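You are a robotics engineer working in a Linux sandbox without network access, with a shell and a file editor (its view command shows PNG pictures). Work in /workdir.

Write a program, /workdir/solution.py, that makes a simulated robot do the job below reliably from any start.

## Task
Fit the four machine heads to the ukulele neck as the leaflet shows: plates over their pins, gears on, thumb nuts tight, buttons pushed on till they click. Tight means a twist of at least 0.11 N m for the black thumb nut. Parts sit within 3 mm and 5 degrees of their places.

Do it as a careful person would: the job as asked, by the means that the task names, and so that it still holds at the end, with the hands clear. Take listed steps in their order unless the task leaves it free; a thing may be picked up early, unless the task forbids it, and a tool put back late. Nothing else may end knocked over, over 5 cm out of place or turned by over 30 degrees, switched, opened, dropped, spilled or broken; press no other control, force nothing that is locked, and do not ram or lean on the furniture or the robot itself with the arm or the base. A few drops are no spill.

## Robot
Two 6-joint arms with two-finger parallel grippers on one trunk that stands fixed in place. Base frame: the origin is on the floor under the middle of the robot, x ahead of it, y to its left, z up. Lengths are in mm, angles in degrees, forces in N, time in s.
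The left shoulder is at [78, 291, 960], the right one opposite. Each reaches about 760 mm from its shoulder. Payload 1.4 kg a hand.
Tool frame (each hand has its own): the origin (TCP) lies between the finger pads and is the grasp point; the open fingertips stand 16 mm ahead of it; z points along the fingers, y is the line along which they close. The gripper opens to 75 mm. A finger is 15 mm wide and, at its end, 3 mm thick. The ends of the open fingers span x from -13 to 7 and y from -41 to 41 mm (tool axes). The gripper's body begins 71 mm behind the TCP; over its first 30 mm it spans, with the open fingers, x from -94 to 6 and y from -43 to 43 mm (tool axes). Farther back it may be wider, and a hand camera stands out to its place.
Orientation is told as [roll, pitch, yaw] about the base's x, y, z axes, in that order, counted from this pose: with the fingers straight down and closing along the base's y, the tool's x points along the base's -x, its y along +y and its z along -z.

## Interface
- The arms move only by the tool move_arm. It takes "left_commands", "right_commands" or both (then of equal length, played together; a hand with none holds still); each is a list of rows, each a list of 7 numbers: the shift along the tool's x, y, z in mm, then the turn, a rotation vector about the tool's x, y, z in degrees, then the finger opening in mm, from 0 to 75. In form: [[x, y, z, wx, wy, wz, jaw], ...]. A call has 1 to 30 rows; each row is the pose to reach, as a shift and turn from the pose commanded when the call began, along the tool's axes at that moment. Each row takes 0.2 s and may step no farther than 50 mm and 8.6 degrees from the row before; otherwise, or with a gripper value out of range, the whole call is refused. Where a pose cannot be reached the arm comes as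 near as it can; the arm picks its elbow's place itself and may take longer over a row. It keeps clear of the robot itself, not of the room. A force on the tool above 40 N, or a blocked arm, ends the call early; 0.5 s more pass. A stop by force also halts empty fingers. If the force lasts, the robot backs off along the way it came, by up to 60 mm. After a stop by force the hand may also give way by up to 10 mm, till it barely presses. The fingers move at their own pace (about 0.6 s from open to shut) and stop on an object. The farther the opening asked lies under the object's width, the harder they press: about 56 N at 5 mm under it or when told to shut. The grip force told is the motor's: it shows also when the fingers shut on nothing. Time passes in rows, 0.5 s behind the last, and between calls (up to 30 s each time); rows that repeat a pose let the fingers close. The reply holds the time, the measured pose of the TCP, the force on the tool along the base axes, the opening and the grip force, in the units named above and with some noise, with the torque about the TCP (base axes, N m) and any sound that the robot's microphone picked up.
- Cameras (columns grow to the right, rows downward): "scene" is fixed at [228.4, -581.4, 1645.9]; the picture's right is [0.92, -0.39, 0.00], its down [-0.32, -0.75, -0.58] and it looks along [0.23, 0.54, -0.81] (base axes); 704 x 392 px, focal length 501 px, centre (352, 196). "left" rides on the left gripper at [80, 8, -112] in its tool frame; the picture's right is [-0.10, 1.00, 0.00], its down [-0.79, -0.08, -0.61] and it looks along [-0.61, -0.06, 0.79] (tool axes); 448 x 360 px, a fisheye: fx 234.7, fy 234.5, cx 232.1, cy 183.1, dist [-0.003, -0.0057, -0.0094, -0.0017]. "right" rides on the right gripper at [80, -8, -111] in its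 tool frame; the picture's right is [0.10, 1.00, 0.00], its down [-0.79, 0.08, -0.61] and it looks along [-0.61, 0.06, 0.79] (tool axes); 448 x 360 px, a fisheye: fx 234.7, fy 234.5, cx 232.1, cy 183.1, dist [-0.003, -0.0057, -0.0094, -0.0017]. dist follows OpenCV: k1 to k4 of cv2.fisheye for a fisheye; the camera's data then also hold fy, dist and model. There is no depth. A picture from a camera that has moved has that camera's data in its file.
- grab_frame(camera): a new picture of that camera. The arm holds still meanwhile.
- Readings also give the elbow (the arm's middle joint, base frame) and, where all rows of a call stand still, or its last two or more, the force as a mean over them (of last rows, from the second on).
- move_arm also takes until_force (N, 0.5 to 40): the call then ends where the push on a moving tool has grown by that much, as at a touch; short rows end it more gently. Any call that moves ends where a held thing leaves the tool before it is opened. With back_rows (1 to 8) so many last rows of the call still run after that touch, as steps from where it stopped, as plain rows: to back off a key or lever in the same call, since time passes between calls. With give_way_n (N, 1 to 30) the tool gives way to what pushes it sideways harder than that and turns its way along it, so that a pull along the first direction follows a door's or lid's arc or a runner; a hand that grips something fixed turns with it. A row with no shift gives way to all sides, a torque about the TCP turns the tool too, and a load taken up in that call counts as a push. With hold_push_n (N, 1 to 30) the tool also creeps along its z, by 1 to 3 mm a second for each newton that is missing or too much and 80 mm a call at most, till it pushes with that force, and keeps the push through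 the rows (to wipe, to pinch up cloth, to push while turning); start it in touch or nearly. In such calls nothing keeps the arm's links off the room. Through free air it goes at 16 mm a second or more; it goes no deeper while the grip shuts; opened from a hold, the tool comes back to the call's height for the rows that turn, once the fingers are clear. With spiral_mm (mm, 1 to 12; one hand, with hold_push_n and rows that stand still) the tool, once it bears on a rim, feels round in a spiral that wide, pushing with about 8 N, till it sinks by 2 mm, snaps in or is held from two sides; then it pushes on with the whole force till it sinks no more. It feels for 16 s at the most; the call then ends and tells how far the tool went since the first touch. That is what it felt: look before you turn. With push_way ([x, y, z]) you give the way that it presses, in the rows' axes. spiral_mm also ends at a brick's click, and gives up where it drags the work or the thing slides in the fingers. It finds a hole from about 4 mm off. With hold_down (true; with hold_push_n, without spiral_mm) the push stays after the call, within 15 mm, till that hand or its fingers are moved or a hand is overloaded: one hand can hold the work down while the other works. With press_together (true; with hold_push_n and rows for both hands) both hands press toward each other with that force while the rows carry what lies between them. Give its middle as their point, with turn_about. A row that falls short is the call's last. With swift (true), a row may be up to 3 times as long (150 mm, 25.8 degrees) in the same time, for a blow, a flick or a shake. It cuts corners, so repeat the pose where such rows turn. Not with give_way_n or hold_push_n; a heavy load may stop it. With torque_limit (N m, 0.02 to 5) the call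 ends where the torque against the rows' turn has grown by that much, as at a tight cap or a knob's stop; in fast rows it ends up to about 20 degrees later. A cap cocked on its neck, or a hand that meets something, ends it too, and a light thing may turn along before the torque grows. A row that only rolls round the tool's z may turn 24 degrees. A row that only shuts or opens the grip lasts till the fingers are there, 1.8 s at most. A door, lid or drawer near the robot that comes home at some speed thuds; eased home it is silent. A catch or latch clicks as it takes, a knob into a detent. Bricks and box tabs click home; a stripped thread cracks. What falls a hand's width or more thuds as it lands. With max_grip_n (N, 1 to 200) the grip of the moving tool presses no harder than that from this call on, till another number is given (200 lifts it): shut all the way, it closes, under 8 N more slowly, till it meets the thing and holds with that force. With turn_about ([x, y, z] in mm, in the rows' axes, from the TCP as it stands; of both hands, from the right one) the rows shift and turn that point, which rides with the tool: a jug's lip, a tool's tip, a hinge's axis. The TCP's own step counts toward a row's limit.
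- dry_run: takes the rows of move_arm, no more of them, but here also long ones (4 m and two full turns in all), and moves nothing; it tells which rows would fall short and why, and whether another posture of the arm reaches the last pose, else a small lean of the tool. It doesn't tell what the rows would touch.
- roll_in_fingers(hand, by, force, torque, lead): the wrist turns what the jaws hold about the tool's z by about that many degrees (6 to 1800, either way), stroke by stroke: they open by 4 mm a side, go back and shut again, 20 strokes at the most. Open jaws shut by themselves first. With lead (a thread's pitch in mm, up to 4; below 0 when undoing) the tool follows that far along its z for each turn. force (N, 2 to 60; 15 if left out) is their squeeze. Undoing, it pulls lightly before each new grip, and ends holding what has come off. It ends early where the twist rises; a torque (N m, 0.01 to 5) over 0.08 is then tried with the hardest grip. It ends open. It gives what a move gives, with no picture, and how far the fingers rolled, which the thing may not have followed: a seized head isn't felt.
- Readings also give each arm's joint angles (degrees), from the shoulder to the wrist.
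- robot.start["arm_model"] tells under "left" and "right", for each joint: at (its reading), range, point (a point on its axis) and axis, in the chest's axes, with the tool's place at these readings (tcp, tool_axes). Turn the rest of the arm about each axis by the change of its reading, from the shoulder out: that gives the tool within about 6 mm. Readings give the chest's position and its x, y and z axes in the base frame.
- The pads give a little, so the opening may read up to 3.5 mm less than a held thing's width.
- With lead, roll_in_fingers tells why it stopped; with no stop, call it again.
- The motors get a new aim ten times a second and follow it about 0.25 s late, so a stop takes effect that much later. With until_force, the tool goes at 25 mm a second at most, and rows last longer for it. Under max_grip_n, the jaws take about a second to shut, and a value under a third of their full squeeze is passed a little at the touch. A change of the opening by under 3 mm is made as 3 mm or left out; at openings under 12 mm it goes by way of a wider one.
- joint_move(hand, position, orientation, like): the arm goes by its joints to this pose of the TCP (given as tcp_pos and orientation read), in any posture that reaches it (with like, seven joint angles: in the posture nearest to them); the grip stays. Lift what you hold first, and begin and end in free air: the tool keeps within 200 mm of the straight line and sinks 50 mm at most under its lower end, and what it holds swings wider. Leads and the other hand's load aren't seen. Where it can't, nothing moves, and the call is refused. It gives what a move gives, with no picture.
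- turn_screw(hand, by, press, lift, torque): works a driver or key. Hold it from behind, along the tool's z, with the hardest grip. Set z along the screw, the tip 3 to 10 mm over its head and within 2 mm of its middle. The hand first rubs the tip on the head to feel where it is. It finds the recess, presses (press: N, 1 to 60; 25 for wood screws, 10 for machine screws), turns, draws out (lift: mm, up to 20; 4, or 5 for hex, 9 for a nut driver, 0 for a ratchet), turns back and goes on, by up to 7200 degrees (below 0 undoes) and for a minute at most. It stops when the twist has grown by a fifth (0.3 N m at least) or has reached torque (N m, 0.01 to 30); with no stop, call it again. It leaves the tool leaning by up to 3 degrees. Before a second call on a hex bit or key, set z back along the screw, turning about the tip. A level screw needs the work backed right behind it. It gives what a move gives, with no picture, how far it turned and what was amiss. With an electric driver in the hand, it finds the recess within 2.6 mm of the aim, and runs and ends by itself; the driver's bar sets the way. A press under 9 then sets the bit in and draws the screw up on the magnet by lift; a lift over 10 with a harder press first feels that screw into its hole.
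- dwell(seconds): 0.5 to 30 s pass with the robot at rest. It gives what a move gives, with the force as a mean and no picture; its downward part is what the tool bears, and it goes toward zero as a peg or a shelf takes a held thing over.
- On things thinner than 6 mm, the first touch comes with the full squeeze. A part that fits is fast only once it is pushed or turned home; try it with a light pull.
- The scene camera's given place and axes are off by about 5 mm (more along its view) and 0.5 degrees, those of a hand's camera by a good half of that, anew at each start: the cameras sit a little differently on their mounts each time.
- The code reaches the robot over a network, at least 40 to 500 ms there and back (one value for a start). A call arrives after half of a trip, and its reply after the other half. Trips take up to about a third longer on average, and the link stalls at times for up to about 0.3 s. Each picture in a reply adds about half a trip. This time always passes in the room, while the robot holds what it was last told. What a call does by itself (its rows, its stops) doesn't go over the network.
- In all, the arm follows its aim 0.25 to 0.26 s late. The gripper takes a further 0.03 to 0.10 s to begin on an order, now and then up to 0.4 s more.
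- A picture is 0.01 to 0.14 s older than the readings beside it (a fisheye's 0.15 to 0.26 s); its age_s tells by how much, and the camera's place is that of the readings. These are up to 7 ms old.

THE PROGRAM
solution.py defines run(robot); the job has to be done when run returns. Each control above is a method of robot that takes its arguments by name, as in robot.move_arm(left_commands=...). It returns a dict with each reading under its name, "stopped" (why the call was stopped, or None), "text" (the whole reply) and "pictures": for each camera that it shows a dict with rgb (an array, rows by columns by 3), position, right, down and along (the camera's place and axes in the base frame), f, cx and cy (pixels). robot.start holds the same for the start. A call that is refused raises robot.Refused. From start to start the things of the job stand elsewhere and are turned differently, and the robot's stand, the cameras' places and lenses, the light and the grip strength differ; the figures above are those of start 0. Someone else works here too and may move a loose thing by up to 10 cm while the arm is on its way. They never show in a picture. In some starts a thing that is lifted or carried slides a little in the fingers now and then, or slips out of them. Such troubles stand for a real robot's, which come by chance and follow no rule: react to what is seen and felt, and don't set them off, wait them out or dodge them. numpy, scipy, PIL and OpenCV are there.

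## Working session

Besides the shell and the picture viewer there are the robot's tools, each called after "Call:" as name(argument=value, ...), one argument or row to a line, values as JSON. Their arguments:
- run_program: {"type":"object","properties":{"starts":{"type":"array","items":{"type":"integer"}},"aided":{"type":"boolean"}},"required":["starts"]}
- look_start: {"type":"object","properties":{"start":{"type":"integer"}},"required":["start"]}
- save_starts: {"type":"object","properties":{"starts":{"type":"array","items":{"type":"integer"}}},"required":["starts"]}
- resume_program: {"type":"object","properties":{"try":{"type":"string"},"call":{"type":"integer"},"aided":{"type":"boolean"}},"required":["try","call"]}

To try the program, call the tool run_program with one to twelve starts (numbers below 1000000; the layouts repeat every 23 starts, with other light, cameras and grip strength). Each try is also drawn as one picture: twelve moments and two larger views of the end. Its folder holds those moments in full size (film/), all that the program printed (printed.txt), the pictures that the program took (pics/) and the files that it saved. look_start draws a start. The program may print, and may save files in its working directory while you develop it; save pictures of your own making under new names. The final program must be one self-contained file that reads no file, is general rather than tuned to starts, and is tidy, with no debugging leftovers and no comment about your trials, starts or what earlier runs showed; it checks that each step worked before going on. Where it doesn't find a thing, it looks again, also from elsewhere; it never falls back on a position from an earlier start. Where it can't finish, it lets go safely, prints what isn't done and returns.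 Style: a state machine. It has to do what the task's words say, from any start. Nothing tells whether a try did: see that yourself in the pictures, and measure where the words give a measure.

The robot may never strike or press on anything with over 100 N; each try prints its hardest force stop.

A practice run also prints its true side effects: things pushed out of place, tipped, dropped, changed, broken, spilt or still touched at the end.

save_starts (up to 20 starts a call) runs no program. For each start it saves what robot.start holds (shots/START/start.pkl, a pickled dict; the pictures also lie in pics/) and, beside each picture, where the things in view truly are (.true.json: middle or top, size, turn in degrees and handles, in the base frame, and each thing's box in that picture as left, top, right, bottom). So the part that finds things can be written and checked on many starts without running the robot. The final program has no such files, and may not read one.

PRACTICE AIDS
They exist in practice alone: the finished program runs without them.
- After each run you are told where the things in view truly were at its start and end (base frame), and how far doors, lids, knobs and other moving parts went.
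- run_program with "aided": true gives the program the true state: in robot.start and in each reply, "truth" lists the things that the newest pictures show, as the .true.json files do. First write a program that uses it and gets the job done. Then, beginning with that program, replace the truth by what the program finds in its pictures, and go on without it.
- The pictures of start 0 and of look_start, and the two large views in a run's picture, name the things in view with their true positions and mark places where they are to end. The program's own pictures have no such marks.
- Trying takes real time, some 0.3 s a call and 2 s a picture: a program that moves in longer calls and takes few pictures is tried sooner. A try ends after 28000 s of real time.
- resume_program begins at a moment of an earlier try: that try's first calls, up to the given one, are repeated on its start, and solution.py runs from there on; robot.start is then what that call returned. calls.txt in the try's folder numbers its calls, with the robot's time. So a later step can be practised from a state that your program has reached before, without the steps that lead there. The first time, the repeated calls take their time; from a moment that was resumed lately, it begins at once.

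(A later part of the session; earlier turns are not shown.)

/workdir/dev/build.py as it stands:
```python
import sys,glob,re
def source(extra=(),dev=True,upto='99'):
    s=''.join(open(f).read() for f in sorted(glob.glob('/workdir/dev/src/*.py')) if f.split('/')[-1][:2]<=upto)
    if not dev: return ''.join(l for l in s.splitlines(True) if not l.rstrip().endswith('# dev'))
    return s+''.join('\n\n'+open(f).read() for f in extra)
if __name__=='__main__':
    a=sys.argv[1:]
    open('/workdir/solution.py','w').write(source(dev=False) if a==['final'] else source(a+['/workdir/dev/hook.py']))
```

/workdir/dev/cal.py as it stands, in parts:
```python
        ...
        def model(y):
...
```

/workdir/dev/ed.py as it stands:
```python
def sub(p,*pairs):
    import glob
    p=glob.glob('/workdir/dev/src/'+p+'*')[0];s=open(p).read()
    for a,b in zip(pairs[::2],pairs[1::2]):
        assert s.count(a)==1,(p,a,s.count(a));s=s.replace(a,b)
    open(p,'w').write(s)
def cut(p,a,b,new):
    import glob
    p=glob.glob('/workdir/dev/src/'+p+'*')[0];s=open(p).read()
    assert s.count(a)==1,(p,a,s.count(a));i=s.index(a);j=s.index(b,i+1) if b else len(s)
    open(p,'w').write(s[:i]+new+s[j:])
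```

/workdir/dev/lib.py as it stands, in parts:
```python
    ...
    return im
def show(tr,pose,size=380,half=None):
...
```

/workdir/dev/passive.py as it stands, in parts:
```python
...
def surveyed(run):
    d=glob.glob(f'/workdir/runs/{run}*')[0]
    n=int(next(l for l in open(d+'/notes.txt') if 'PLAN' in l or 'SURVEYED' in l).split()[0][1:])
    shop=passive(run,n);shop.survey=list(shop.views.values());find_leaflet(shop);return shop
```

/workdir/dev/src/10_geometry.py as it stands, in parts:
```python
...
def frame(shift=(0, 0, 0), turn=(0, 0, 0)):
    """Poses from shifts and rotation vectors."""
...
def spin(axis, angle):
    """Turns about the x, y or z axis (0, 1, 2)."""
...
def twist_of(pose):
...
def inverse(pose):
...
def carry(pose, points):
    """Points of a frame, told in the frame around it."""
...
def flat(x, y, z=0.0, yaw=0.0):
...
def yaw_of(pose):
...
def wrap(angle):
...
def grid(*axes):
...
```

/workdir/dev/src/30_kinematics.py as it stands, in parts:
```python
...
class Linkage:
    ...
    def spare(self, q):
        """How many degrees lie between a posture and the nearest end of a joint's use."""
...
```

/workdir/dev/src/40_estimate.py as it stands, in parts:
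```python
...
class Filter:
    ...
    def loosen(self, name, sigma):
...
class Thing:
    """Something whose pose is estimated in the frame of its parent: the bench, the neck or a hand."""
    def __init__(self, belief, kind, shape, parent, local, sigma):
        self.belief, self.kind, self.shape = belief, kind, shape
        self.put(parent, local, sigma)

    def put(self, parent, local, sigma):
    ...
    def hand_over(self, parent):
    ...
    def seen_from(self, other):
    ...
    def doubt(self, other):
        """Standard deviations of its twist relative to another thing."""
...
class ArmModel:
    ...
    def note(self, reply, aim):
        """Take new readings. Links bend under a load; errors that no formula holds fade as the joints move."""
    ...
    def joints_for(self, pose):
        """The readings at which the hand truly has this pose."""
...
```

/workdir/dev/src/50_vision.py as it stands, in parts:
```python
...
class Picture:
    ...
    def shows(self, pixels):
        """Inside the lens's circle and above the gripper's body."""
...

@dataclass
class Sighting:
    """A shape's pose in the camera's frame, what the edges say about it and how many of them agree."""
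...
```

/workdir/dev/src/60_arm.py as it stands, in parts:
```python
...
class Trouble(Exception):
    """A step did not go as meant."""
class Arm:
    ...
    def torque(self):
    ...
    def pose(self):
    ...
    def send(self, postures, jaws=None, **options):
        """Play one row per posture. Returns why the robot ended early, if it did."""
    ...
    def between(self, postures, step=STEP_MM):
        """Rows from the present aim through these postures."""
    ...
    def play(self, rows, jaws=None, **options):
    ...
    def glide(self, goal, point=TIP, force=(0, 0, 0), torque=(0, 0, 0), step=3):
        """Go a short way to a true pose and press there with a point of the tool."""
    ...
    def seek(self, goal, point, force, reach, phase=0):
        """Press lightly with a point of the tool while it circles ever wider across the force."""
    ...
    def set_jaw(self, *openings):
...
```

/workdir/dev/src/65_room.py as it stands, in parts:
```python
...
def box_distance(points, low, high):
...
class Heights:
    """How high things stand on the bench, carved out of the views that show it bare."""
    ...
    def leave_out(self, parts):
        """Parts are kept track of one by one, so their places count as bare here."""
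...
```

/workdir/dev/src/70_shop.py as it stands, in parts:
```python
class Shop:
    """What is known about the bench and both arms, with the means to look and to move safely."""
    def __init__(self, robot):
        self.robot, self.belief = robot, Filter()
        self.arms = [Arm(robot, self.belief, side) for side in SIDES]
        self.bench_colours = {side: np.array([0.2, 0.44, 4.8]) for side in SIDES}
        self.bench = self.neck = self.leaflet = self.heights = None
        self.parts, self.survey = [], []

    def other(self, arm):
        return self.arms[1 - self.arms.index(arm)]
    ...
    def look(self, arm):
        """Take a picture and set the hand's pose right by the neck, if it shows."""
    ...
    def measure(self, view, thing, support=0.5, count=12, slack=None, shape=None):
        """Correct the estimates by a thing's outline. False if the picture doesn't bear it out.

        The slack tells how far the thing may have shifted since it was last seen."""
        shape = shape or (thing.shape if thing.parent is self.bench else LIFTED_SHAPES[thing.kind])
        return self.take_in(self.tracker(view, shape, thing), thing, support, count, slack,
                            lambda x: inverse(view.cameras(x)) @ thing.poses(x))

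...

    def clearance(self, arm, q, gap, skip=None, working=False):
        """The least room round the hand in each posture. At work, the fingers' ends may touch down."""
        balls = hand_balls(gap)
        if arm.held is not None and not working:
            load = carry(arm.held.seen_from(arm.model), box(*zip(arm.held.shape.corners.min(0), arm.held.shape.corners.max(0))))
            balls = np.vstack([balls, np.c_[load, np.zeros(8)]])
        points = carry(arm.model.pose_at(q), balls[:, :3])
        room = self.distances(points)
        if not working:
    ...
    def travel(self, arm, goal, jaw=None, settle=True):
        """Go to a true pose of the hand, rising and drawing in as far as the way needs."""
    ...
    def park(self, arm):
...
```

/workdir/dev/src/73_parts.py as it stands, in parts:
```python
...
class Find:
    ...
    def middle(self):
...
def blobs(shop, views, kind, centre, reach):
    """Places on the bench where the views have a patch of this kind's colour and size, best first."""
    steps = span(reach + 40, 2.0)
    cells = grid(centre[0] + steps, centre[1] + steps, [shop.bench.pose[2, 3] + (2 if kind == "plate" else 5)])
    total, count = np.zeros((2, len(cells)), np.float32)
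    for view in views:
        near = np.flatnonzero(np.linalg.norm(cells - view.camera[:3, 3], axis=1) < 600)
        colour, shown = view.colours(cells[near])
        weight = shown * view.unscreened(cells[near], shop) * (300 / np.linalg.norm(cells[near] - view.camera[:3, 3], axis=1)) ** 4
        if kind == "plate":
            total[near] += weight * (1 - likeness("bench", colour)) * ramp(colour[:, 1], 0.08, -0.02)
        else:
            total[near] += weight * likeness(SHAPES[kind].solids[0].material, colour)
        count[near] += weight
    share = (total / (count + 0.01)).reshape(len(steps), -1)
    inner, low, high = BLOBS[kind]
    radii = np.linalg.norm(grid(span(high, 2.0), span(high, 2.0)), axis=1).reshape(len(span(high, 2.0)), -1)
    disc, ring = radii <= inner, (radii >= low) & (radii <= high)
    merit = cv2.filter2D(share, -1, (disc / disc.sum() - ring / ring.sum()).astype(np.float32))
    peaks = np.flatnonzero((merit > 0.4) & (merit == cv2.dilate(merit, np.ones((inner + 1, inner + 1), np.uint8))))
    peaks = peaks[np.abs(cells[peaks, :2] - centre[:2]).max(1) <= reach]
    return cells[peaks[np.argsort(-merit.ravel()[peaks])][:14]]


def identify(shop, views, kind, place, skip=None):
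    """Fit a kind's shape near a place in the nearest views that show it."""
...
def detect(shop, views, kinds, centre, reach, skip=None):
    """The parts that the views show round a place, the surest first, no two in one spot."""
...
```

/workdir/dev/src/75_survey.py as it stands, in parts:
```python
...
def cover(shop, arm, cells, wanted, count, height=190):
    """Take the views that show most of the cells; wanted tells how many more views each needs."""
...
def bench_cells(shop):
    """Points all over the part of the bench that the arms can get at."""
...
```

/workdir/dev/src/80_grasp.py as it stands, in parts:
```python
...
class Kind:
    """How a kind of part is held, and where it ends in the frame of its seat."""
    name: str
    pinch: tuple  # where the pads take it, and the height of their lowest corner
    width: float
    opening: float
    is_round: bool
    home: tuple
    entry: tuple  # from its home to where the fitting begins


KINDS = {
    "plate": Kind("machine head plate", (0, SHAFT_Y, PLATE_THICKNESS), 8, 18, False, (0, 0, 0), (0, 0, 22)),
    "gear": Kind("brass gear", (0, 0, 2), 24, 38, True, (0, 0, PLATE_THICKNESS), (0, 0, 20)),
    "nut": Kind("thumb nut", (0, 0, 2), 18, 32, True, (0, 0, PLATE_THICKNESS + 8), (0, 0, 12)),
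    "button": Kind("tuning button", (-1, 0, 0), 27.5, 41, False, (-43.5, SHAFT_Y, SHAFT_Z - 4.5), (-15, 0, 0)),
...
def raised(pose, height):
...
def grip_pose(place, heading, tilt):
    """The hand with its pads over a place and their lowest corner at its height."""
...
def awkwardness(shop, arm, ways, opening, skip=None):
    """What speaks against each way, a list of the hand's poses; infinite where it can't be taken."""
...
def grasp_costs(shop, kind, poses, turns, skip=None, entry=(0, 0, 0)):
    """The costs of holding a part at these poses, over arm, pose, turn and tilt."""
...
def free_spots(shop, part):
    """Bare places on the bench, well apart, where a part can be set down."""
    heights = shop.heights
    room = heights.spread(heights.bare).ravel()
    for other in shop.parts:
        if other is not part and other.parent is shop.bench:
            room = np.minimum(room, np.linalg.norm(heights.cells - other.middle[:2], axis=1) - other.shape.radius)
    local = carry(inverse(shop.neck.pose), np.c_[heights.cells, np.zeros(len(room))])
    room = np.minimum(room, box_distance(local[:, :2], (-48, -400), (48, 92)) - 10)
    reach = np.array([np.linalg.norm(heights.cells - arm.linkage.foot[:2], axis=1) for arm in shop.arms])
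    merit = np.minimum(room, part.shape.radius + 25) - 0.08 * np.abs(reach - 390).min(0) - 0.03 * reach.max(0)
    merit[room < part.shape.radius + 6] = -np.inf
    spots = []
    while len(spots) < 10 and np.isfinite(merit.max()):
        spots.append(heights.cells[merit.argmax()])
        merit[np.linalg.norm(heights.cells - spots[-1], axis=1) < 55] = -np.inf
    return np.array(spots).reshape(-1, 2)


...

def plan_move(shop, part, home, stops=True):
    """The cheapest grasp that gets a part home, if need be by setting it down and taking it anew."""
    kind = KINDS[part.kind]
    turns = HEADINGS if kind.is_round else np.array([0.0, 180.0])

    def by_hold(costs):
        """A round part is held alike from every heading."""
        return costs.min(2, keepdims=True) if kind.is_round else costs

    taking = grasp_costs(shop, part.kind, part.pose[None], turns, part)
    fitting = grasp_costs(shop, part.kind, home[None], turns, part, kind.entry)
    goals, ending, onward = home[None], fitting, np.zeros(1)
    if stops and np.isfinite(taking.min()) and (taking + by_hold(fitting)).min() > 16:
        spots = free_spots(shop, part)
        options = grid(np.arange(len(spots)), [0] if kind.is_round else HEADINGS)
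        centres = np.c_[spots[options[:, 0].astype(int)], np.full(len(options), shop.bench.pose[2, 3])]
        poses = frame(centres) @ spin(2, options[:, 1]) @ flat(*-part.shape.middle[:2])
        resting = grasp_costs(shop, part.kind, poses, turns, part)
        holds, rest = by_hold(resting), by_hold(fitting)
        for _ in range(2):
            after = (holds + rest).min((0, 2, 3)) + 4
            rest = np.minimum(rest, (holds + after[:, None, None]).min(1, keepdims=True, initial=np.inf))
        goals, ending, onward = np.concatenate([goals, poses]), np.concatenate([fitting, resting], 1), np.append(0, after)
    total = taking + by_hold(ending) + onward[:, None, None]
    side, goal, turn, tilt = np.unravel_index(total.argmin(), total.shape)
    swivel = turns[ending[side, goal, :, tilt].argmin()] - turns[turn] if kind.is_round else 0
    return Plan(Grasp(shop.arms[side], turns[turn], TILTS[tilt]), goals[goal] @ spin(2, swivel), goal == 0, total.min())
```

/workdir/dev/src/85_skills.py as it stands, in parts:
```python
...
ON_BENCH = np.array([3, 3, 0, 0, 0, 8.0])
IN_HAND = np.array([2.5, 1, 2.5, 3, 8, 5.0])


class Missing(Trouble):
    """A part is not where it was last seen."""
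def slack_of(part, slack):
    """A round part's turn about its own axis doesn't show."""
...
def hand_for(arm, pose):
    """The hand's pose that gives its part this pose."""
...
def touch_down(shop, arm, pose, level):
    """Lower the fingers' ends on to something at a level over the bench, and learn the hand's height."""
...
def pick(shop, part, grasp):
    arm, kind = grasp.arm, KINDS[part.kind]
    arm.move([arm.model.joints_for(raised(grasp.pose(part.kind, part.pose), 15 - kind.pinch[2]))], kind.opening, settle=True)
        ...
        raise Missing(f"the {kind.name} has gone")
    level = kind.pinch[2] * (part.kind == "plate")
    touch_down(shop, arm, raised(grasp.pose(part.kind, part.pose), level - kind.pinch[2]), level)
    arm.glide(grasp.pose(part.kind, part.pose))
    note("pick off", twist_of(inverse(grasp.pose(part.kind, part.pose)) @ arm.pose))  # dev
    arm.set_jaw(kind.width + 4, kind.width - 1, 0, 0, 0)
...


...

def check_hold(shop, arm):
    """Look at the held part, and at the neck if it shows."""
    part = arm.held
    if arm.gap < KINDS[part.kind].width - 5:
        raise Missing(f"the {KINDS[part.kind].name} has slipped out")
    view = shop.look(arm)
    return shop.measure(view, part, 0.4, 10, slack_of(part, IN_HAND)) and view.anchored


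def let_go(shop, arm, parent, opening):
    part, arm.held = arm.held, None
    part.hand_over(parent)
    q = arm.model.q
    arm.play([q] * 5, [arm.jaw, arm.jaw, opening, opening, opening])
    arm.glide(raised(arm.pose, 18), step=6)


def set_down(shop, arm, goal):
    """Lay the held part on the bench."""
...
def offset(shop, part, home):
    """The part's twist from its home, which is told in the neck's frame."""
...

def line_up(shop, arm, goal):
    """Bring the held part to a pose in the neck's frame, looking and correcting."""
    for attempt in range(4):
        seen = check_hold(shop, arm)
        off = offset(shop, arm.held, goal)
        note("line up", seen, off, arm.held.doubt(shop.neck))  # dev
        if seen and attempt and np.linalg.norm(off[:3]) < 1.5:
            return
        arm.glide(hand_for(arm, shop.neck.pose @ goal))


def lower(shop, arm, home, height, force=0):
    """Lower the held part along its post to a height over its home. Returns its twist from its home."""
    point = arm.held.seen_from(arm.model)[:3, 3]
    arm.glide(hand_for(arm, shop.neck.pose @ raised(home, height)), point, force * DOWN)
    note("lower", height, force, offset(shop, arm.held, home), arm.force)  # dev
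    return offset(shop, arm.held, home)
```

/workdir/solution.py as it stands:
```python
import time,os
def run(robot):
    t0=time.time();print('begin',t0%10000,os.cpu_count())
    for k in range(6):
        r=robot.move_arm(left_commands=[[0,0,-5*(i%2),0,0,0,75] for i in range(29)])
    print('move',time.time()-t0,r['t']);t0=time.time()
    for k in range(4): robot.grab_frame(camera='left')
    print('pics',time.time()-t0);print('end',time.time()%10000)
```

```bash
cd /workdir; rm -f .gitignore; mkdir -p bak; cp -r dev/src bak/src_$(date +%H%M); python3 - <<'E'
import sys;sys.path.insert(0,'dev')
from ed import *
cut('85','def check_hold','def let_go','''def check_hold(shop, arm):
    """Look at the held part, and at the neck if it shows. Returns the view, if the part is made out."""
    part = arm.held
    if not holds(arm):
        raise Missing(f"the {KINDS[part.kind].name} has slipped out")
    view = shop.look(arm)
    return view if shop.measure(view, part, 0.4, 10, slack_of(part, IN_HAND)) else None


def holds(arm):
    return arm.held is not None and arm.gap > KINDS[arm.held.kind].width - 5


''')
sub('85','''    level = kind.pinch[2] * (part.kind == "plate")
    touch_down(shop, arm, raised(grasp.pose(part.kind, part.pose), level - kind.pinch[2]), level)
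''','''    if part.parent is shop.bench:
        level = kind.pinch[2] * (part.kind == "plate")
        touch_down(shop, arm, raised(grasp.pose(part.kind, part.pose), level - kind.pinch[2]), level)
''','''    part, arm.held = arm.held, None
    part.hand_over(parent)
''','''    part, arm.held = arm.held, None
    if part is not None:
        part.hand_over(parent)
''')
cut('85','def line_up',None,'''def line_up(shop, arm, goal):
    """Bring the held part to a pose in the neck's frame, looking and correcting."""
    seen = False
    for attempt in range(4):
        view = check_hold(shop, arm)
        seen |= view is not None
        off = offset(shop, arm.held, goal)
        note("line up", seen, off, arm.held.doubt(shop.neck))  # dev
        if view and view.anchored and attempt and np.linalg.norm(off[:3]) < 1.8:
            return
        hand = hand_for(arm, shop.neck.pose @ goal)
        if np.linalg.norm(off[3:]) > 15 or arm.linkage.spare(arm.model.joints_for(hand)) < 1:
            raise Trouble("the part has shifted too far in the fingers")
        arm.glide(hand)
    if not seen:
        raise Trouble("the part can't be made out in the fingers")


def sink(shop, arm, home, height, margin, force):
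    """Lower the held part along its post to a height over its home, feeling round where it catches."""
    part = arm.held
    for attempt in range(6):
        point = part.seen_from(arm.model)[:3, 3]
        if attempt:
            check_hold(shop, arm)
            caught = max(height, offset(shop, part, home)[2] - 1)
            arm.seek(hand_for(arm, shop.neck.pose @ raised(home, caught)), point, 2 * DOWN, 1.6 + 0.4 * attempt, 2 * attempt)
        arm.glide(hand_for(arm, shop.neck.pose @ raised(home, height)), point, force * DOWN)
        note("lower", attempt, height, force, offset(shop, part, home), arm.force)  # dev
        if offset(shop, part, home)[2] < height + margin:
            return
    raise Trouble(f"the {KINDS[part.kind].name} does not go down its post")


def find_on_seat(shop, arm, part, pose):
    """Look for a part that was let go near a pose in the neck's frame, also from higher up."""
    for rise in (0, 25, 30):
        if rise:
            shop.travel(arm, raised(arm.pose, rise), 50)
        part.put(shop.neck, pose, slack_of(part, ON_SEAT))
        if shop.measure(shop.look(arm), part, slack=slack_of(part, OFF_SEAT)):
            return True
    return False
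''')
sub('85','''IN_HAND = np.array([2.5, 1, 2.5, 3, 8, 5.0])
''','''IN_HAND = np.array([2.5, 1, 2.5, 3, 8, 5.0])
ON_SEAT = np.array([0.4, 0.4, 0.3, 0.5, 0.5, 1.5])
OFF_SEAT = np.array([2, 2, 5, 5, 5, 5.0])
''')
sub('80','''    entry: tuple  # from its home to where the fitting begins
''','''    entry: tuple  # from its home to where the fitting begins
    stages: tuple = ()  # on the way down its post: the height to reach, the margin and the push
    rest: float = 0  # how high over its home it comes to rest
''','''False, (0, 0, 0), (0, 0, 22)),''','''False, (0, 0, 0), (0, 0, 22),
                  ((13, 2.5, 0), (0, 1.3, 4))),''','''(0, 0, PLATE_THICKNESS), (0, 0, 20)),''','''(0, 0, PLATE_THICKNESS), (0, 0, 20),
                 ((11, 2.5, 0), (5, 1.8, 3))),''','''(0, 0, PLATE_THICKNESS + 8), (0, 0, 12)),''','''(0, 0, PLATE_THICKNESS + 8), (0, 0, 11),
                ((6, 1.0, 3),), 6.2),''')
E
cat > dev/src/87_nut.py <<'E'


# ---------------------------------------------------------------------------- turning the nuts

class NutTurner:
    """Turns a thumb nut with the fingers, stroke by stroke, sweeping just over the worm."""

    HEIGHT, STEP, OPENING = 14.0, 8, 29
    LIGHT_GRIP = 15  # slips on the nut before it can harm the thread
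    SEATED_TWIST, TIGHT_TWIST = 0.1, 0.22  # as read, with the wrist's friction in them

    def __init__(self, shop, nut, home):
        self.shop, self.nut, self.home = shop, nut, home
        self.arm, self.tilt, self.arc = self.longest_arc()
        note("ARC", self.arm.side, self.tilt, self.arc[[0, -1]])  # dev

    def hands(self, headings, tilt, rise=0):
        return grip_pose(carry(self.shop.neck.pose, (*self.home[:2, 3], self.HEIGHT + rise)), headings, tilt)

    def longest_arc(self):
        """The arm, the tilt and the headings, clockwise, with which the nut can be turned farthest at a time."""
        headings = np.arange(200, -201, -self.STEP)
        hands = self.hands(headings, TILTS[:, None])
        arcs = []
        for arm in self.shop.arms:
            good = awkwardness(self.shop, arm, [hands, raised(hands, 25)], self.OPENING, self.nut) < 7
            for tilt, row in zip(TILTS, good):
                for first, last in np.flatnonzero(np.diff(np.r_[0, row, 0])).reshape(-1, 2):
                    trim = max(last - first - 21, 0) // 2
                    arc = headings[first + trim:last - trim]
                    arcs.append((len(arc) * self.STEP - 1.5 * abs(tilt - 5), arm, tilt, arc))
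        if not arcs:
            raise Trouble("no hand can turn the nut")
        return max(arcs, key=lambda arc: arc[0])[1:]

    def postures(self, headings, rise=0, press=0):
        q = self.arm.model.joints_for(self.hands(headings, self.tilt, rise))
        return q + np.array([self.arm.strain(row, TIP, press * DOWN) for row in q])

    def arrive(self):
        """See the nut from both ends of the arc, which also teaches the arm's errors along it."""
        self.shop.park(self.shop.other(self.arm))
        for heading in self.arc[[-1, 0]]:
            self.shop.travel(self.arm, self.hands(heading, self.tilt, 26), self.OPENING)
            self.height()

    def height(self):
        """How high over its home the nut is seen; None if it doesn't show."""
        self.shop.belief.loosen(self.nut, [0, 0, 1.5, 0, 0, 0])
        seen = self.shop.measure(self.shop.look(self.arm), self.nut, 0.4)
        note("HEIGHT", seen, offset(self.shop, self.nut, self.home))  # dev
        return offset(self.shop, self.nut, self.home)[2] if seen else None

    def stroke(self, centre):
        """Turn through the arc with a light grip and come back open. Returns the twist at its end."""
        arm = self.arm
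        if centre:
            arm.glide(self.hands(self.arc[0], self.tilt))
        q = self.postures(self.arc, press=2)
        arm.play([q[0]] * 5 + list(q[1:]), 0, max_grip_n=self.LIGHT_GRIP)
        twist, gap = arm.torque[2], arm.gap
        note("STROKE", "gap", gap, arm.reply[arm.side + "_finger_force"], arm.force, arm.torque, arm.model.lag[5], arm.reply.get("heard"))  # dev
        q = self.postures(self.arc, rise=1)
        arm.play([q[-1]] * 3 + list(q[-1:0:-2]) + [q[0]], self.OPENING, max_grip_n=200, swift=True)
        if abs(gap - KINDS["nut"].width) > 4:
            raise Missing("the thumb nut is not between the fingers")
        return twist

    def run_down(self):
        """Turn until the nut bears on the gear."""
        for count in range(36):
            twist = self.stroke(centre=count < 4)
            if twist > self.SEATED_TWIST or count % 5 == 4:
                height = self.height()
                if height is not None and height < 1 and (twist > self.SEATED_TWIST or height < -0.3):
                    return
        raise Trouble("the thumb nut does not run down")

    def tighten(self):
        """Turn with the full grip by a few degrees at a time until the twist is felt twice running."""
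        arm, felt = self.arm, 0
        arm.glide(self.hands(self.arc[1], self.tilt))
        arm.set_jaw(20, 0, 0, 0)
        for q in self.postures(np.arange(self.arc[1], self.arc[-1], -3), press=1):
            arm.play([q])
            felt = felt + 1 if arm.torque[2] > self.TIGHT_TWIST else 0
            note("TIGHTEN", arm.torque, arm.model.lag[5], arm.reply.get("heard"))  # dev
            if felt == 2:
                break
        let_go(self.shop, arm, None, self.OPENING)
        return felt == 2
E
cat > dev/src/88_button.py <<'E'


# ------------------------------------------------------------------------ pushing the buttons on

class ButtonPusher:
    """Finds the shaft with the held button's socket and pushes the button home."""

    MOUTH = -9.3  # how far from its home the button meets the shaft's end
    PUSHES = (13, 18, 24)

    def __init__(self, shop, arm, plate):
        self.shop, self.arm, self.plate, self.button = shop, arm, plate, arm.held

    @property
    def home(self):
        return button_home(self.shop, self.plate)

    @property
    def off(self):
        return offset(self.shop, self.button, self.home)

    @property
    def socket(self):
        return carry(self.button.seen_from(self.arm.model), (13.5, 0, 4.5))

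    def along(self, force):
        return force * (self.shop.neck.pose @ self.home)[:3, 0]

    def hand(self, depth):
        return hand_for(self.arm, self.shop.neck.pose @ self.home @ flat(depth, 0))

    def go(self, depth, force=0):
        self.arm.glide(self.hand(depth), self.socket, self.along(force))
        note("BUTTON", depth, force, self.off, self.arm.force)  # dev
        return self.off

    def sight(self):
        view = check_hold(self.shop, self.arm)
        if view:
            self.shop.measure(view, self.plate, 0.5, shape=SHAFT)
        note("SHAFT", twist_of(self.plate.seen_from(self.shop.neck)), self.off)  # dev

    def enter(self):
        """Press lightly on the shaft's end and feel round until the socket takes it."""
        for attempt in range(12):
            if attempt % 3:
                self.arm.seek(self.hand(self.MOUTH + 1), self.socket, self.along(1.8), 1.8 + 0.15 * attempt, 2 * attempt)
                note("SEEK", self.off)  # dev
            else:
                if attempt:
                    self.go(self.MOUTH - 5)
                self.sight()
            off = self.go(self.MOUTH + 3, 1.5)
            if off[0] > self.MOUTH + 2.8:
                if np.abs(off[1:3]).max() < 4:
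                    return
                self.go(self.MOUTH - 5)
        raise Trouble("the button's socket does not find the shaft")

    def push(self):
        """Push in ever harder pulses until it clicks; without a click, try it with a light pull."""
        arm = self.arm
        self.go(-2, 2)
        for force in self.PUSHES:
            q = arm.model.joints_for(self.hand(self.off[0]))
            strain = arm.strain(q, self.socket, self.along(force))
            rising = np.linspace(0, 1, int(np.abs(strain).max() / 5) + 3)
            rows = list(q + np.outer(np.r_[rising, 1, 1, 1, rising[:0:-1], 2 / force], strain))
            arm.send(arm.between(rows[:1]) + rows[1:])
            note("PUSH", force, self.off, arm.reply.get("heard"), arm.reply["stopped"])  # dev
            if any(sound in str(arm.reply.get("heard")) for sound in ("snap", "click")):
                return
        depth = self.off[0]
        if self.go(depth - 3, -2.5)[0] < depth - 3:
            raise Trouble("the button has not clicked")


def button_home(shop, plate):
    seat = plate.seen_from(shop.neck)
    return flat(*seat[:2, 3], 0, yaw_of(seat)) @ frame(KINDS["button"].home)
E
cat > dev/src/90_machine.py <<'E'


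# --------------------------------------------------------------------------- the state machine

@dataclass
class Step:
    """One part to fit on one seat. Its part is the one that sits there so far."""
    kind: str
    seat: int
    part: Thing = None
    done: bool = False
    setbacks: int = 0


class Job:
    """Each state is a method that does one thing, checks it and returns the next state."""

    PATIENCE = 8

    def __init__(self, robot):
        self.shop = Shop(robot)
        self.steps = {(kind, seat): Step(kind, seat) for kind in KINDS for seat in range(len(SEATS))}
        self.step = self.part = self.plan = self.goal = self.arm = None
        self.mishaps = 0

    def run(self):
        state = self.survey
        while state is not None:
            note("STATE", state.__name__)  # dev
            try:
                state = state()
            except Trouble as trouble:
                print(f"{state.__name__}: {trouble}")
                note("TROUBLE", trouble)  # dev
                state = self.after_trouble(state)

    def after_trouble(self, state):
        self.mishaps = self.mishaps + 1 if state in (self.survey, self.recover, self.finish) else 0
        if self.mishaps >= 3 or state == self.finish:
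            return self.report if state == self.finish else self.finish
        if state == self.survey:
            return self.survey
        self.step.setbacks += 1
        return self.recover

    @property
    def home(self):
        """Where the present step's part belongs, in the neck's frame."""
        if self.step.kind == "button":
            return button_home(self.shop, self.steps["plate", self.step.seat].part)
        return SEATS[self.step.seat] @ frame(KINDS[self.step.kind].home)

    def is_due(self, step):
        below = list(KINDS)[:list(KINDS).index(step.kind)]
        return not step.done and step.setbacks < self.PATIENCE and all(self.steps[kind, step.seat].done for kind in below)

    # ---- finding

    def survey(self):
        shop = self.shop
        survey(shop)
        take_stock(shop, shop.survey, KINDS, shop.neck.pose[:3, 3], 480)
        note("SURVEYED", *[(part.kind, round(float(part.trust), 2), *part.middle[:2].round().tolist()) for part in shop.parts])  # dev
        return self.choose

    def choose(self):
        shop = self.shop
        step = self.step = next((step for step in self.steps.values() if self.is_due(step)), None)
        if step is None:
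            return self.finish
        self.part, self.goal = step.part, self.home
        if step.part is not None:
            return self.check
        lacking = sum(other.kind == step.kind and other.part is None for other in self.steps.values())
        loose = [part for part in shop.parts if part.kind == step.kind and part.parent is shop.bench and part.trust > 0.4]
        if not loose:
            return self.search
        likeliest = sorted(loose, key=lambda part: -part.trust)[:lacking]
        self.part = min(likeliest, key=lambda part: min(plan_move(shop, part, shop.neck.pose @ self.home, False).cost, 40) - 10 * part.trust)
        return self.approach

    def search(self):
        """No part of the kind is known any more: look over the whole bench again."""
        self.step.setbacks += 1
        if not look_round(self.shop, self.step.kind, self.shop.neck.pose[:3, 3], 480):
            self.step.setbacks += 2
            print(f"search: no {KINDS[self.step.kind].name} is to be seen")
        return self.choose

    def approach(self):
        """Hover over the part and make sure of its kind and its pose."""
        shop, part = self.shop, self.part
        plan = self.plan = plan_move(shop, part, shop.neck.pose @ self.home, whim=self.step.setbacks)
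        note("PLAN", part.kind, self.step.seat, part.middle, plan.grasp.arm.side, plan.grasp.turn, plan.grasp.tilt, plan.direct, plan.cost, plan.goal[:3, 3], yaw_of(plan.goal))  # dev
        if not np.isfinite(plan.cost):
            raise Trouble(f"no hand can take the {KINDS[part.kind].name}")
        arm, before = plan.grasp.arm, part.pose
        self.arm = arm
        shop.park(shop.other(arm))
        shop.travel(arm, raised(plan.grasp.pose(part.kind, part.pose), HOVER), KINDS[part.kind].opening)
        if part.parent is shop.bench and not confirm(shop, shop.look(arm), part):
            return self.find_again
        change = twist_of(inverse(before) @ part.pose)
        if np.linalg.norm(change[:3]) > 15 or abs(change[5]) > 12:
            self.step.setbacks += 0.25
            return self.approach if self.is_due(self.step) else self.choose
        return self.pick

    def find_again(self):
        """The part is not where it was: look round that place."""
        place = self.part.middle
        self.step.setbacks += 0.5
        self.step.part = None
        if self.part.trust:
            self.shop.parts.remove(self.part)
        look_round(self.shop, self.step.kind, place, 130)
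        return self.choose

    # ---- moving parts

    def pick(self):
        self.step.part = None
        pick(self.shop, self.part, self.plan.grasp)
        goal = self.plan.goal @ spin(2, self.plan.grasp.turn * KINDS[self.part.kind].is_round)
        if not self.plan.direct:
            self.goal = goal
            return self.restage
        self.goal = self.home @ spin(2, yaw_of(inverse(self.shop.neck.pose @ self.home) @ goal) * KINDS[self.part.kind].is_round)
        return self.bring

    def restage(self):
        """Lay the part down where it can be taken in a better way."""
        set_down(self.shop, self.arm, self.goal)
        self.step.setbacks += 0.5
        return self.approach

    def bring(self):
        shop, arm = self.shop, self.arm
        entry = self.goal @ frame(KINDS[self.part.kind].entry)
        shop.travel(arm, hand_for(arm, shop.neck.pose @ raised(entry, 12)))
        line_up(shop, arm, entry)
        return self.push_on if self.part.kind == "button" else self.put_on

    # ---- fitting

    def put_on(self):
        for stage in KINDS[self.part.kind].stages:
            sink(self.shop, self.arm, self.goal, *stage)
        return self.release

    def push_on(self):
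        pusher = ButtonPusher(self.shop, self.arm, self.steps["plate", self.step.seat].part)
        pusher.enter()
        pusher.push()
        self.goal = pusher.home
        return self.release

    def release(self):
        self.step.part = self.part
        let_go(self.shop, self.arm, self.shop.neck, KINDS[self.part.kind].opening - 3)
        return self.check

    def check(self):
        """See whether the part sits in its place; if it sits amiss, take it again."""
        shop, part, kind = self.shop, self.part, KINDS[self.part.kind]
        if not find_on_seat(shop, self.arm, part, raised(self.goal, kind.rest)):
            return self.find_again
        off = offset(shop, part, self.goal)
        note("AFTER", part.kind, off)  # dev
        if np.linalg.norm(off[:2]) > 2.5 or off[2] > kind.rest + 2 or np.linalg.norm(slack_of(part, off)[3:]) > 4.5:
            print(f"check: the {kind.name} sits amiss")
            self.step.setbacks += 1
            return self.approach
        if part.kind == "nut":
            return self.tighten
        self.step.done = True
        return self.choose

    def tighten(self):
        shop, plate = self.shop, self.steps["plate", self.step.seat].part
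        turner = NutTurner(shop, self.part, self.goal)
        self.arm = turner.arm
        turner.arrive()
        turner.run_down()
        if not any(turner.tighten() for _ in range(3)):
            raise Trouble("the thumb nut does not get tight")
        self.step.done = True
        plate.put(shop.neck, SEATS[self.step.seat], [0.4, 0.4, 0, 0, 0, 2])
        shop.measure(shop.look(self.arm), plate, 0.35)
        note("PLATE", offset(shop, plate, SEATS[self.step.seat]))  # dev
        return self.choose

    # ---- troubles and the end

    def recover(self):
        """Free the hand, and lay down or find again what it held."""
        shop, arm = self.shop, self.arm
        if arm is None:
            return self.choose
        if holds(arm):
            return self.put_back
        lost = arm.held is not None
        let_go(shop, arm, shop.bench, max(arm.gap, KINDS[self.step.kind].opening))
        return self.find_again if lost else self.choose

    def put_back(self):
        shop, arm, part = self.shop, self.arm, self.part
        entry = self.goal @ frame(KINDS[part.kind].entry)
        if self.plan.direct and np.linalg.norm(offset(shop, part, self.goal)[:3]) < 25:
            arm.glide(hand_for(arm, shop.neck.pose @ entry))
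        arm.glide(raised(arm.pose, 15), step=6)
        set_down(shop, arm, resting_place(shop, arm))
        return self.choose

    def finish(self):
        for arm in self.shop.arms:
            if holds(arm):
                set_down(self.shop, arm, resting_place(self.shop, arm))
            self.shop.park(arm)
        return self.report

    def report(self):
        undone = [f"{KINDS[step.kind].name} {step.seat + 1}" for step in self.steps.values() if not step.done]
        print("Not done: " + ", ".join(undone) if undone else "All four machine heads are fitted.")


def run(robot):
    Job(robot).run()
E
python3 - <<'E'
import sys;sys.path.insert(0,'/workdir/dev')
from ed import *
open('/workdir/dev/src/86_stock.py','w').write('''

# ------------------------------------------------------------------------------- keeping stock

def take_stock(shop, views, kinds, centre, reach):
    """Add the parts that the views show and that aren't known yet. Returns how many are likely ones."""
    added = 0
    for find in detect(shop, views, kinds, centre, reach):
        if all(np.linalg.norm(find.middle - part.middle) > 20 for part in shop.parts):
            part = Thing(shop.belief, find.kind, SHAPES[find.kind], shop.bench, np.eye(4), np.zeros(6))
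            lay(shop, part, find.pose, 1)
            part.trust = find.support
            shop.parts.append(part)
            added += part.trust > 0.5
    shop.heights.leave_out([part for part in shop.parts if part.parent is shop.bench and part.trust > 0.4])
    return added


def look_round(shop, kind, centre, reach):
    """Take new views of the bench round a place until they show a part of the kind that isn't known yet."""
    cells = bench_cells(shop)
    cells = cells[np.linalg.norm(cells[:, :2] - centre[:2], axis=1) < reach]
    wanted, views = np.full(len(cells), 3.0), []
    for arm in sorted(shop.arms, key=lambda arm: np.linalg.norm(arm.linkage.foot - centre)):
        shop.park(shop.other(arm))
        views += cover(shop, arm, cells, wanted, 2 + reach // 150, shop.random.uniform(130, 190))
        if take_stock(shop, views, [kind], centre, reach):
            return True
    return False


def confirm(shop, view, part):
    """Make sure from close by that a part lies where it is thought to, and how it is turned."""
    if not shop.measure(view, part, slack=slack_of(part, ON_BENCH)):
        return False
    find = identify(shop, [view], part.kind, part.middle, part)
    note("confirm", part.kind, find.support, find.snugness, wrap(yaw_of(find.pose) - yaw_of(part.pose)))  # dev
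    if not KINDS[part.kind].is_round and abs(wrap(yaw_of(find.pose) - yaw_of(part.pose))) > 15 and find.support > 0.7:
        lay(shop, part, find.pose, 0.5)
    return True


def resting_place(shop, arm):
    """A level pose on a bare spot of the bench to which the hand can bring what it holds."""
    part = arm.held
    spots = free_spots(shop, part)
    options = grid(np.arange(len(spots)), HEADINGS)
    poses = spot_poses(shop, part, spots, options)
    hands = hand_for(arm, poses)
    cost = awkwardness(shop, arm, [hands, raised(hands, HOVER)], KINDS[part.kind].opening, part)
    if not np.isfinite(cost.min(initial=np.inf)):
        raise Trouble("there is no place to lay the part down")
    return poses[(cost + np.linalg.norm(twist_of(inverse(arm.pose) @ hands), axis=1) / 100).argmin()]
''')
sub('80','''        centres = np.c_[spots[options[:, 0].astype(int)], np.full(len(options), shop.bench.pose[2, 3])]
        poses = frame(centres) @ spin(2, options[:, 1]) @ flat(*-part.shape.middle[:2])
''','''        poses = spot_poses(shop, part, spots, options)
''','''@dataclass
class Plan:''','''def spot_poses(shop, part, spots, options):
    """The part's poses for options of (the spot's number, yaw)."""
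    centres = np.c_[spots[options[:, 0].astype(int)], np.full(len(options), shop.bench.pose[2, 3])]
    return frame(centres) @ spin(2, options[:, 1]) @ flat(*-part.shape.middle[:2])


@dataclass
class Plan:''','''def plan_move(shop, part, home, stops=True):
    """The cheapest grasp that gets a part home, if need be by setting it down and taking it anew."""''','''def plan_move(shop, part, home, stops=True, whim=0):
    """The cheapest grasp that gets a part home, if need be by setting it down and taking it anew.

    A whim varies the choice, so that what has failed isn't tried in just the same way."""''',
'''    fitting = grasp_costs(shop, part.kind, home[None], turns, part, kind.entry)
''','''    taking += int(whim) * shop.random.uniform(0, 1, taking.shape)
    fitting = grasp_costs(shop, part.kind, home[None], turns, part, kind.entry)
''')
sub('70','''        self.parts, self.survey = [], []
''','''        self.parts, self.survey = [], []
        self.random = np.random.default_rng(0)
''','''        shape = shape or (thing.shape if thing.parent is self.bench else LIFTED_SHAPES[thing.kind])
''','''        shape = shape or (thing.shape if thing.parent is self.bench else LIFTED_SHAPES[thing.kind])
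''')
sub('40','''        self.belief, self.kind, self.shape = belief, kind, shape
''','''        self.belief, self.kind, self.shape = belief, kind, shape
        self.trust = 1.0
''')
E
cat > dev/x_exp.py <<'E'
_init=Job.__init__
def _i(s,robot):
    _init(s,robot);s.steps={k:v for k,v in s.steps.items() if k[1] in (1,2)}
Job.__init__=_i
_fin=Job.finish
def finish(s):
    st=s.steps['nut',2];shop=s.shop
    if st.done:
        s.step=st;t=NutTurner(shop,st.part,s.home);arm=t.arm;t.arrive()
        arm.glide(t.hands(t.arc[4],t.tilt));arm.set_jaw(20,0,0,0);h=float(t.arc[4]);h0=yaw_of(arm.pose@spin(1,180))
        def go(d,tag):
            nonlocal h
            h+=d;e=arm.send(t.postures(np.array([h]),press=1));note(tag,round(h-t.arc[4],1),'turned',wrap(yaw_of(arm.pose@spin(1,180))-h0),arm.torque,arm.model.lag[5],arm.gap,arm.reply.get('heard'),e);return e or arm.reply.get('heard')
        for k in range(14): go(2,'UNDO')
        for k in range(50):
            if go(-2,'REDO'): break
        let_go(shop,arm,None,29)
    return _fin(s)
Job.finish=finish
E
python3 dev/build.py dev/x_exp.py; cat > dev/t5.py <<'E'
from passive import *
shop=surveyed('019');shop.heights=Heights(shop);shop.heights.leave_out([])
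t=time.time();print(take_stock(shop,shop.survey,KINDS,shop.neck.pose[:3,3],480),time.time()-t)
for p in shop.parts: print(p.kind,round(p.trust,2),p.middle,round(yaw_of(p.pose)))
p=shop.parts[0];print(plan_move(shop,p,shop.neck.pose@SEATS[0]@frame(KINDS[p.kind].home),whim=2).cost)
t=NutTurner(shop,p,SEATS[0]@frame(KINDS['nut'].home));print(t.arc,t.postures(t.arc,press=2)[:2])
E
python3 dev/t5.py
```

```text
17 25.050788640975952
nut 1.0 [389.67 143.44 738.94] 0
nut 1.0 [522.38 161.84 738.94] 0
nut 1.0 [ 385.77 -233.38  738.94] 0
button 1.0 [277.62 -73.68 738.39] 6
button 1.0 [266.42 141.15 738.39] 36
button 1.0 [300.63 -19.39 738.39] -3
button 1.0 [247.57  82.46 738.39] -40
nut 0.99 [322.7   99.31 738.94] 0
gear 0.97 [ 250.82 -148.88  737.94] 0
gear 0.94 [670.16 146.68 737.94] 0
plate 0.87 [363.77 -51.02 740.09] 14
gear 0.87 [315.08 178.59 737.94] 0
plate 0.84 [ 319.9  -340.63  740.09] 23
plate 0.84 [ 267.08 -255.71  740.09] 20
plate 0.83 [ 325.22 -129.63  740.09] -3
nut 0.67 [435.82   1.95 738.94] 0
nut 0.62 [596.87 437.83 738.94] 0
button 0.48 [405.04 228.33 738.39] 42
button 0.47 [357.95 226.79 738.39] 117
button 0.45 [409.9  284.98 738.39] 99
gear 0.42 [364.19  29.44 737.94] 0
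button 0.38 [359.07 285.52 738.39] -22
button 0.37 [562.97  69.81 738.39] -87
nut 0.36 [748.53 -16.88 738.94] 0
plate 0.34 [680.94 -14.69 740.09] 8
nut 0.33 [505.14  -2.89 738.94] 0
4.7656171517929895
[  40   32   24   16    8    0   -8  -16  -24  -32  -40  -48  -56  -64  -72  -80  -88  -96 -104 -112 -120 -128] [[-37.77  52.89  64.3   62.48  81.89 -79.55]
 [-37.82  52.9   64.3   61.15  82.29 -71.49]]
```

```bash
cd /workdir; python3 - <<'E'
import sys;sys.path.insert(0,'/workdir/dev')
from ed import *
sub('73','''    peaks = peaks[np.abs(cells[peaks, :2] - centre[:2]).max(1) <= reach]
''','''    peaks = peaks[(np.abs(cells[peaks, :2] - centre[:2]).max(1) <= reach) & (shop.beside_neck(cells[peaks]) > 2)]
''')
sub('70','''    def clearance(self''','''    def beside_neck(self, points):
        """How far points lie beside the neck and its cradle, seen from above."""
        local = carry(inverse(self.neck.pose), points)[..., :2]
        return np.minimum(box_distance(local, (-47, -112), (47, 90)), box_distance(local, (-28, -400), (28, -100)))

    def clearance(self''')
sub('80','''    local = carry(inverse(shop.neck.pose), np.c_[heights.cells, np.zeros(len(room))])
    room = np.minimum(room, box_distance(local[:, :2], (-48, -400), (48, 92)) - 10)
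''','''    room = np.minimum(room, shop.beside_neck(np.c_[heights.cells, np.zeros(len(room))]) - 15)
''')
E
python3 dev/build.py dev/x_exp.py
```

```text
(no output)
```

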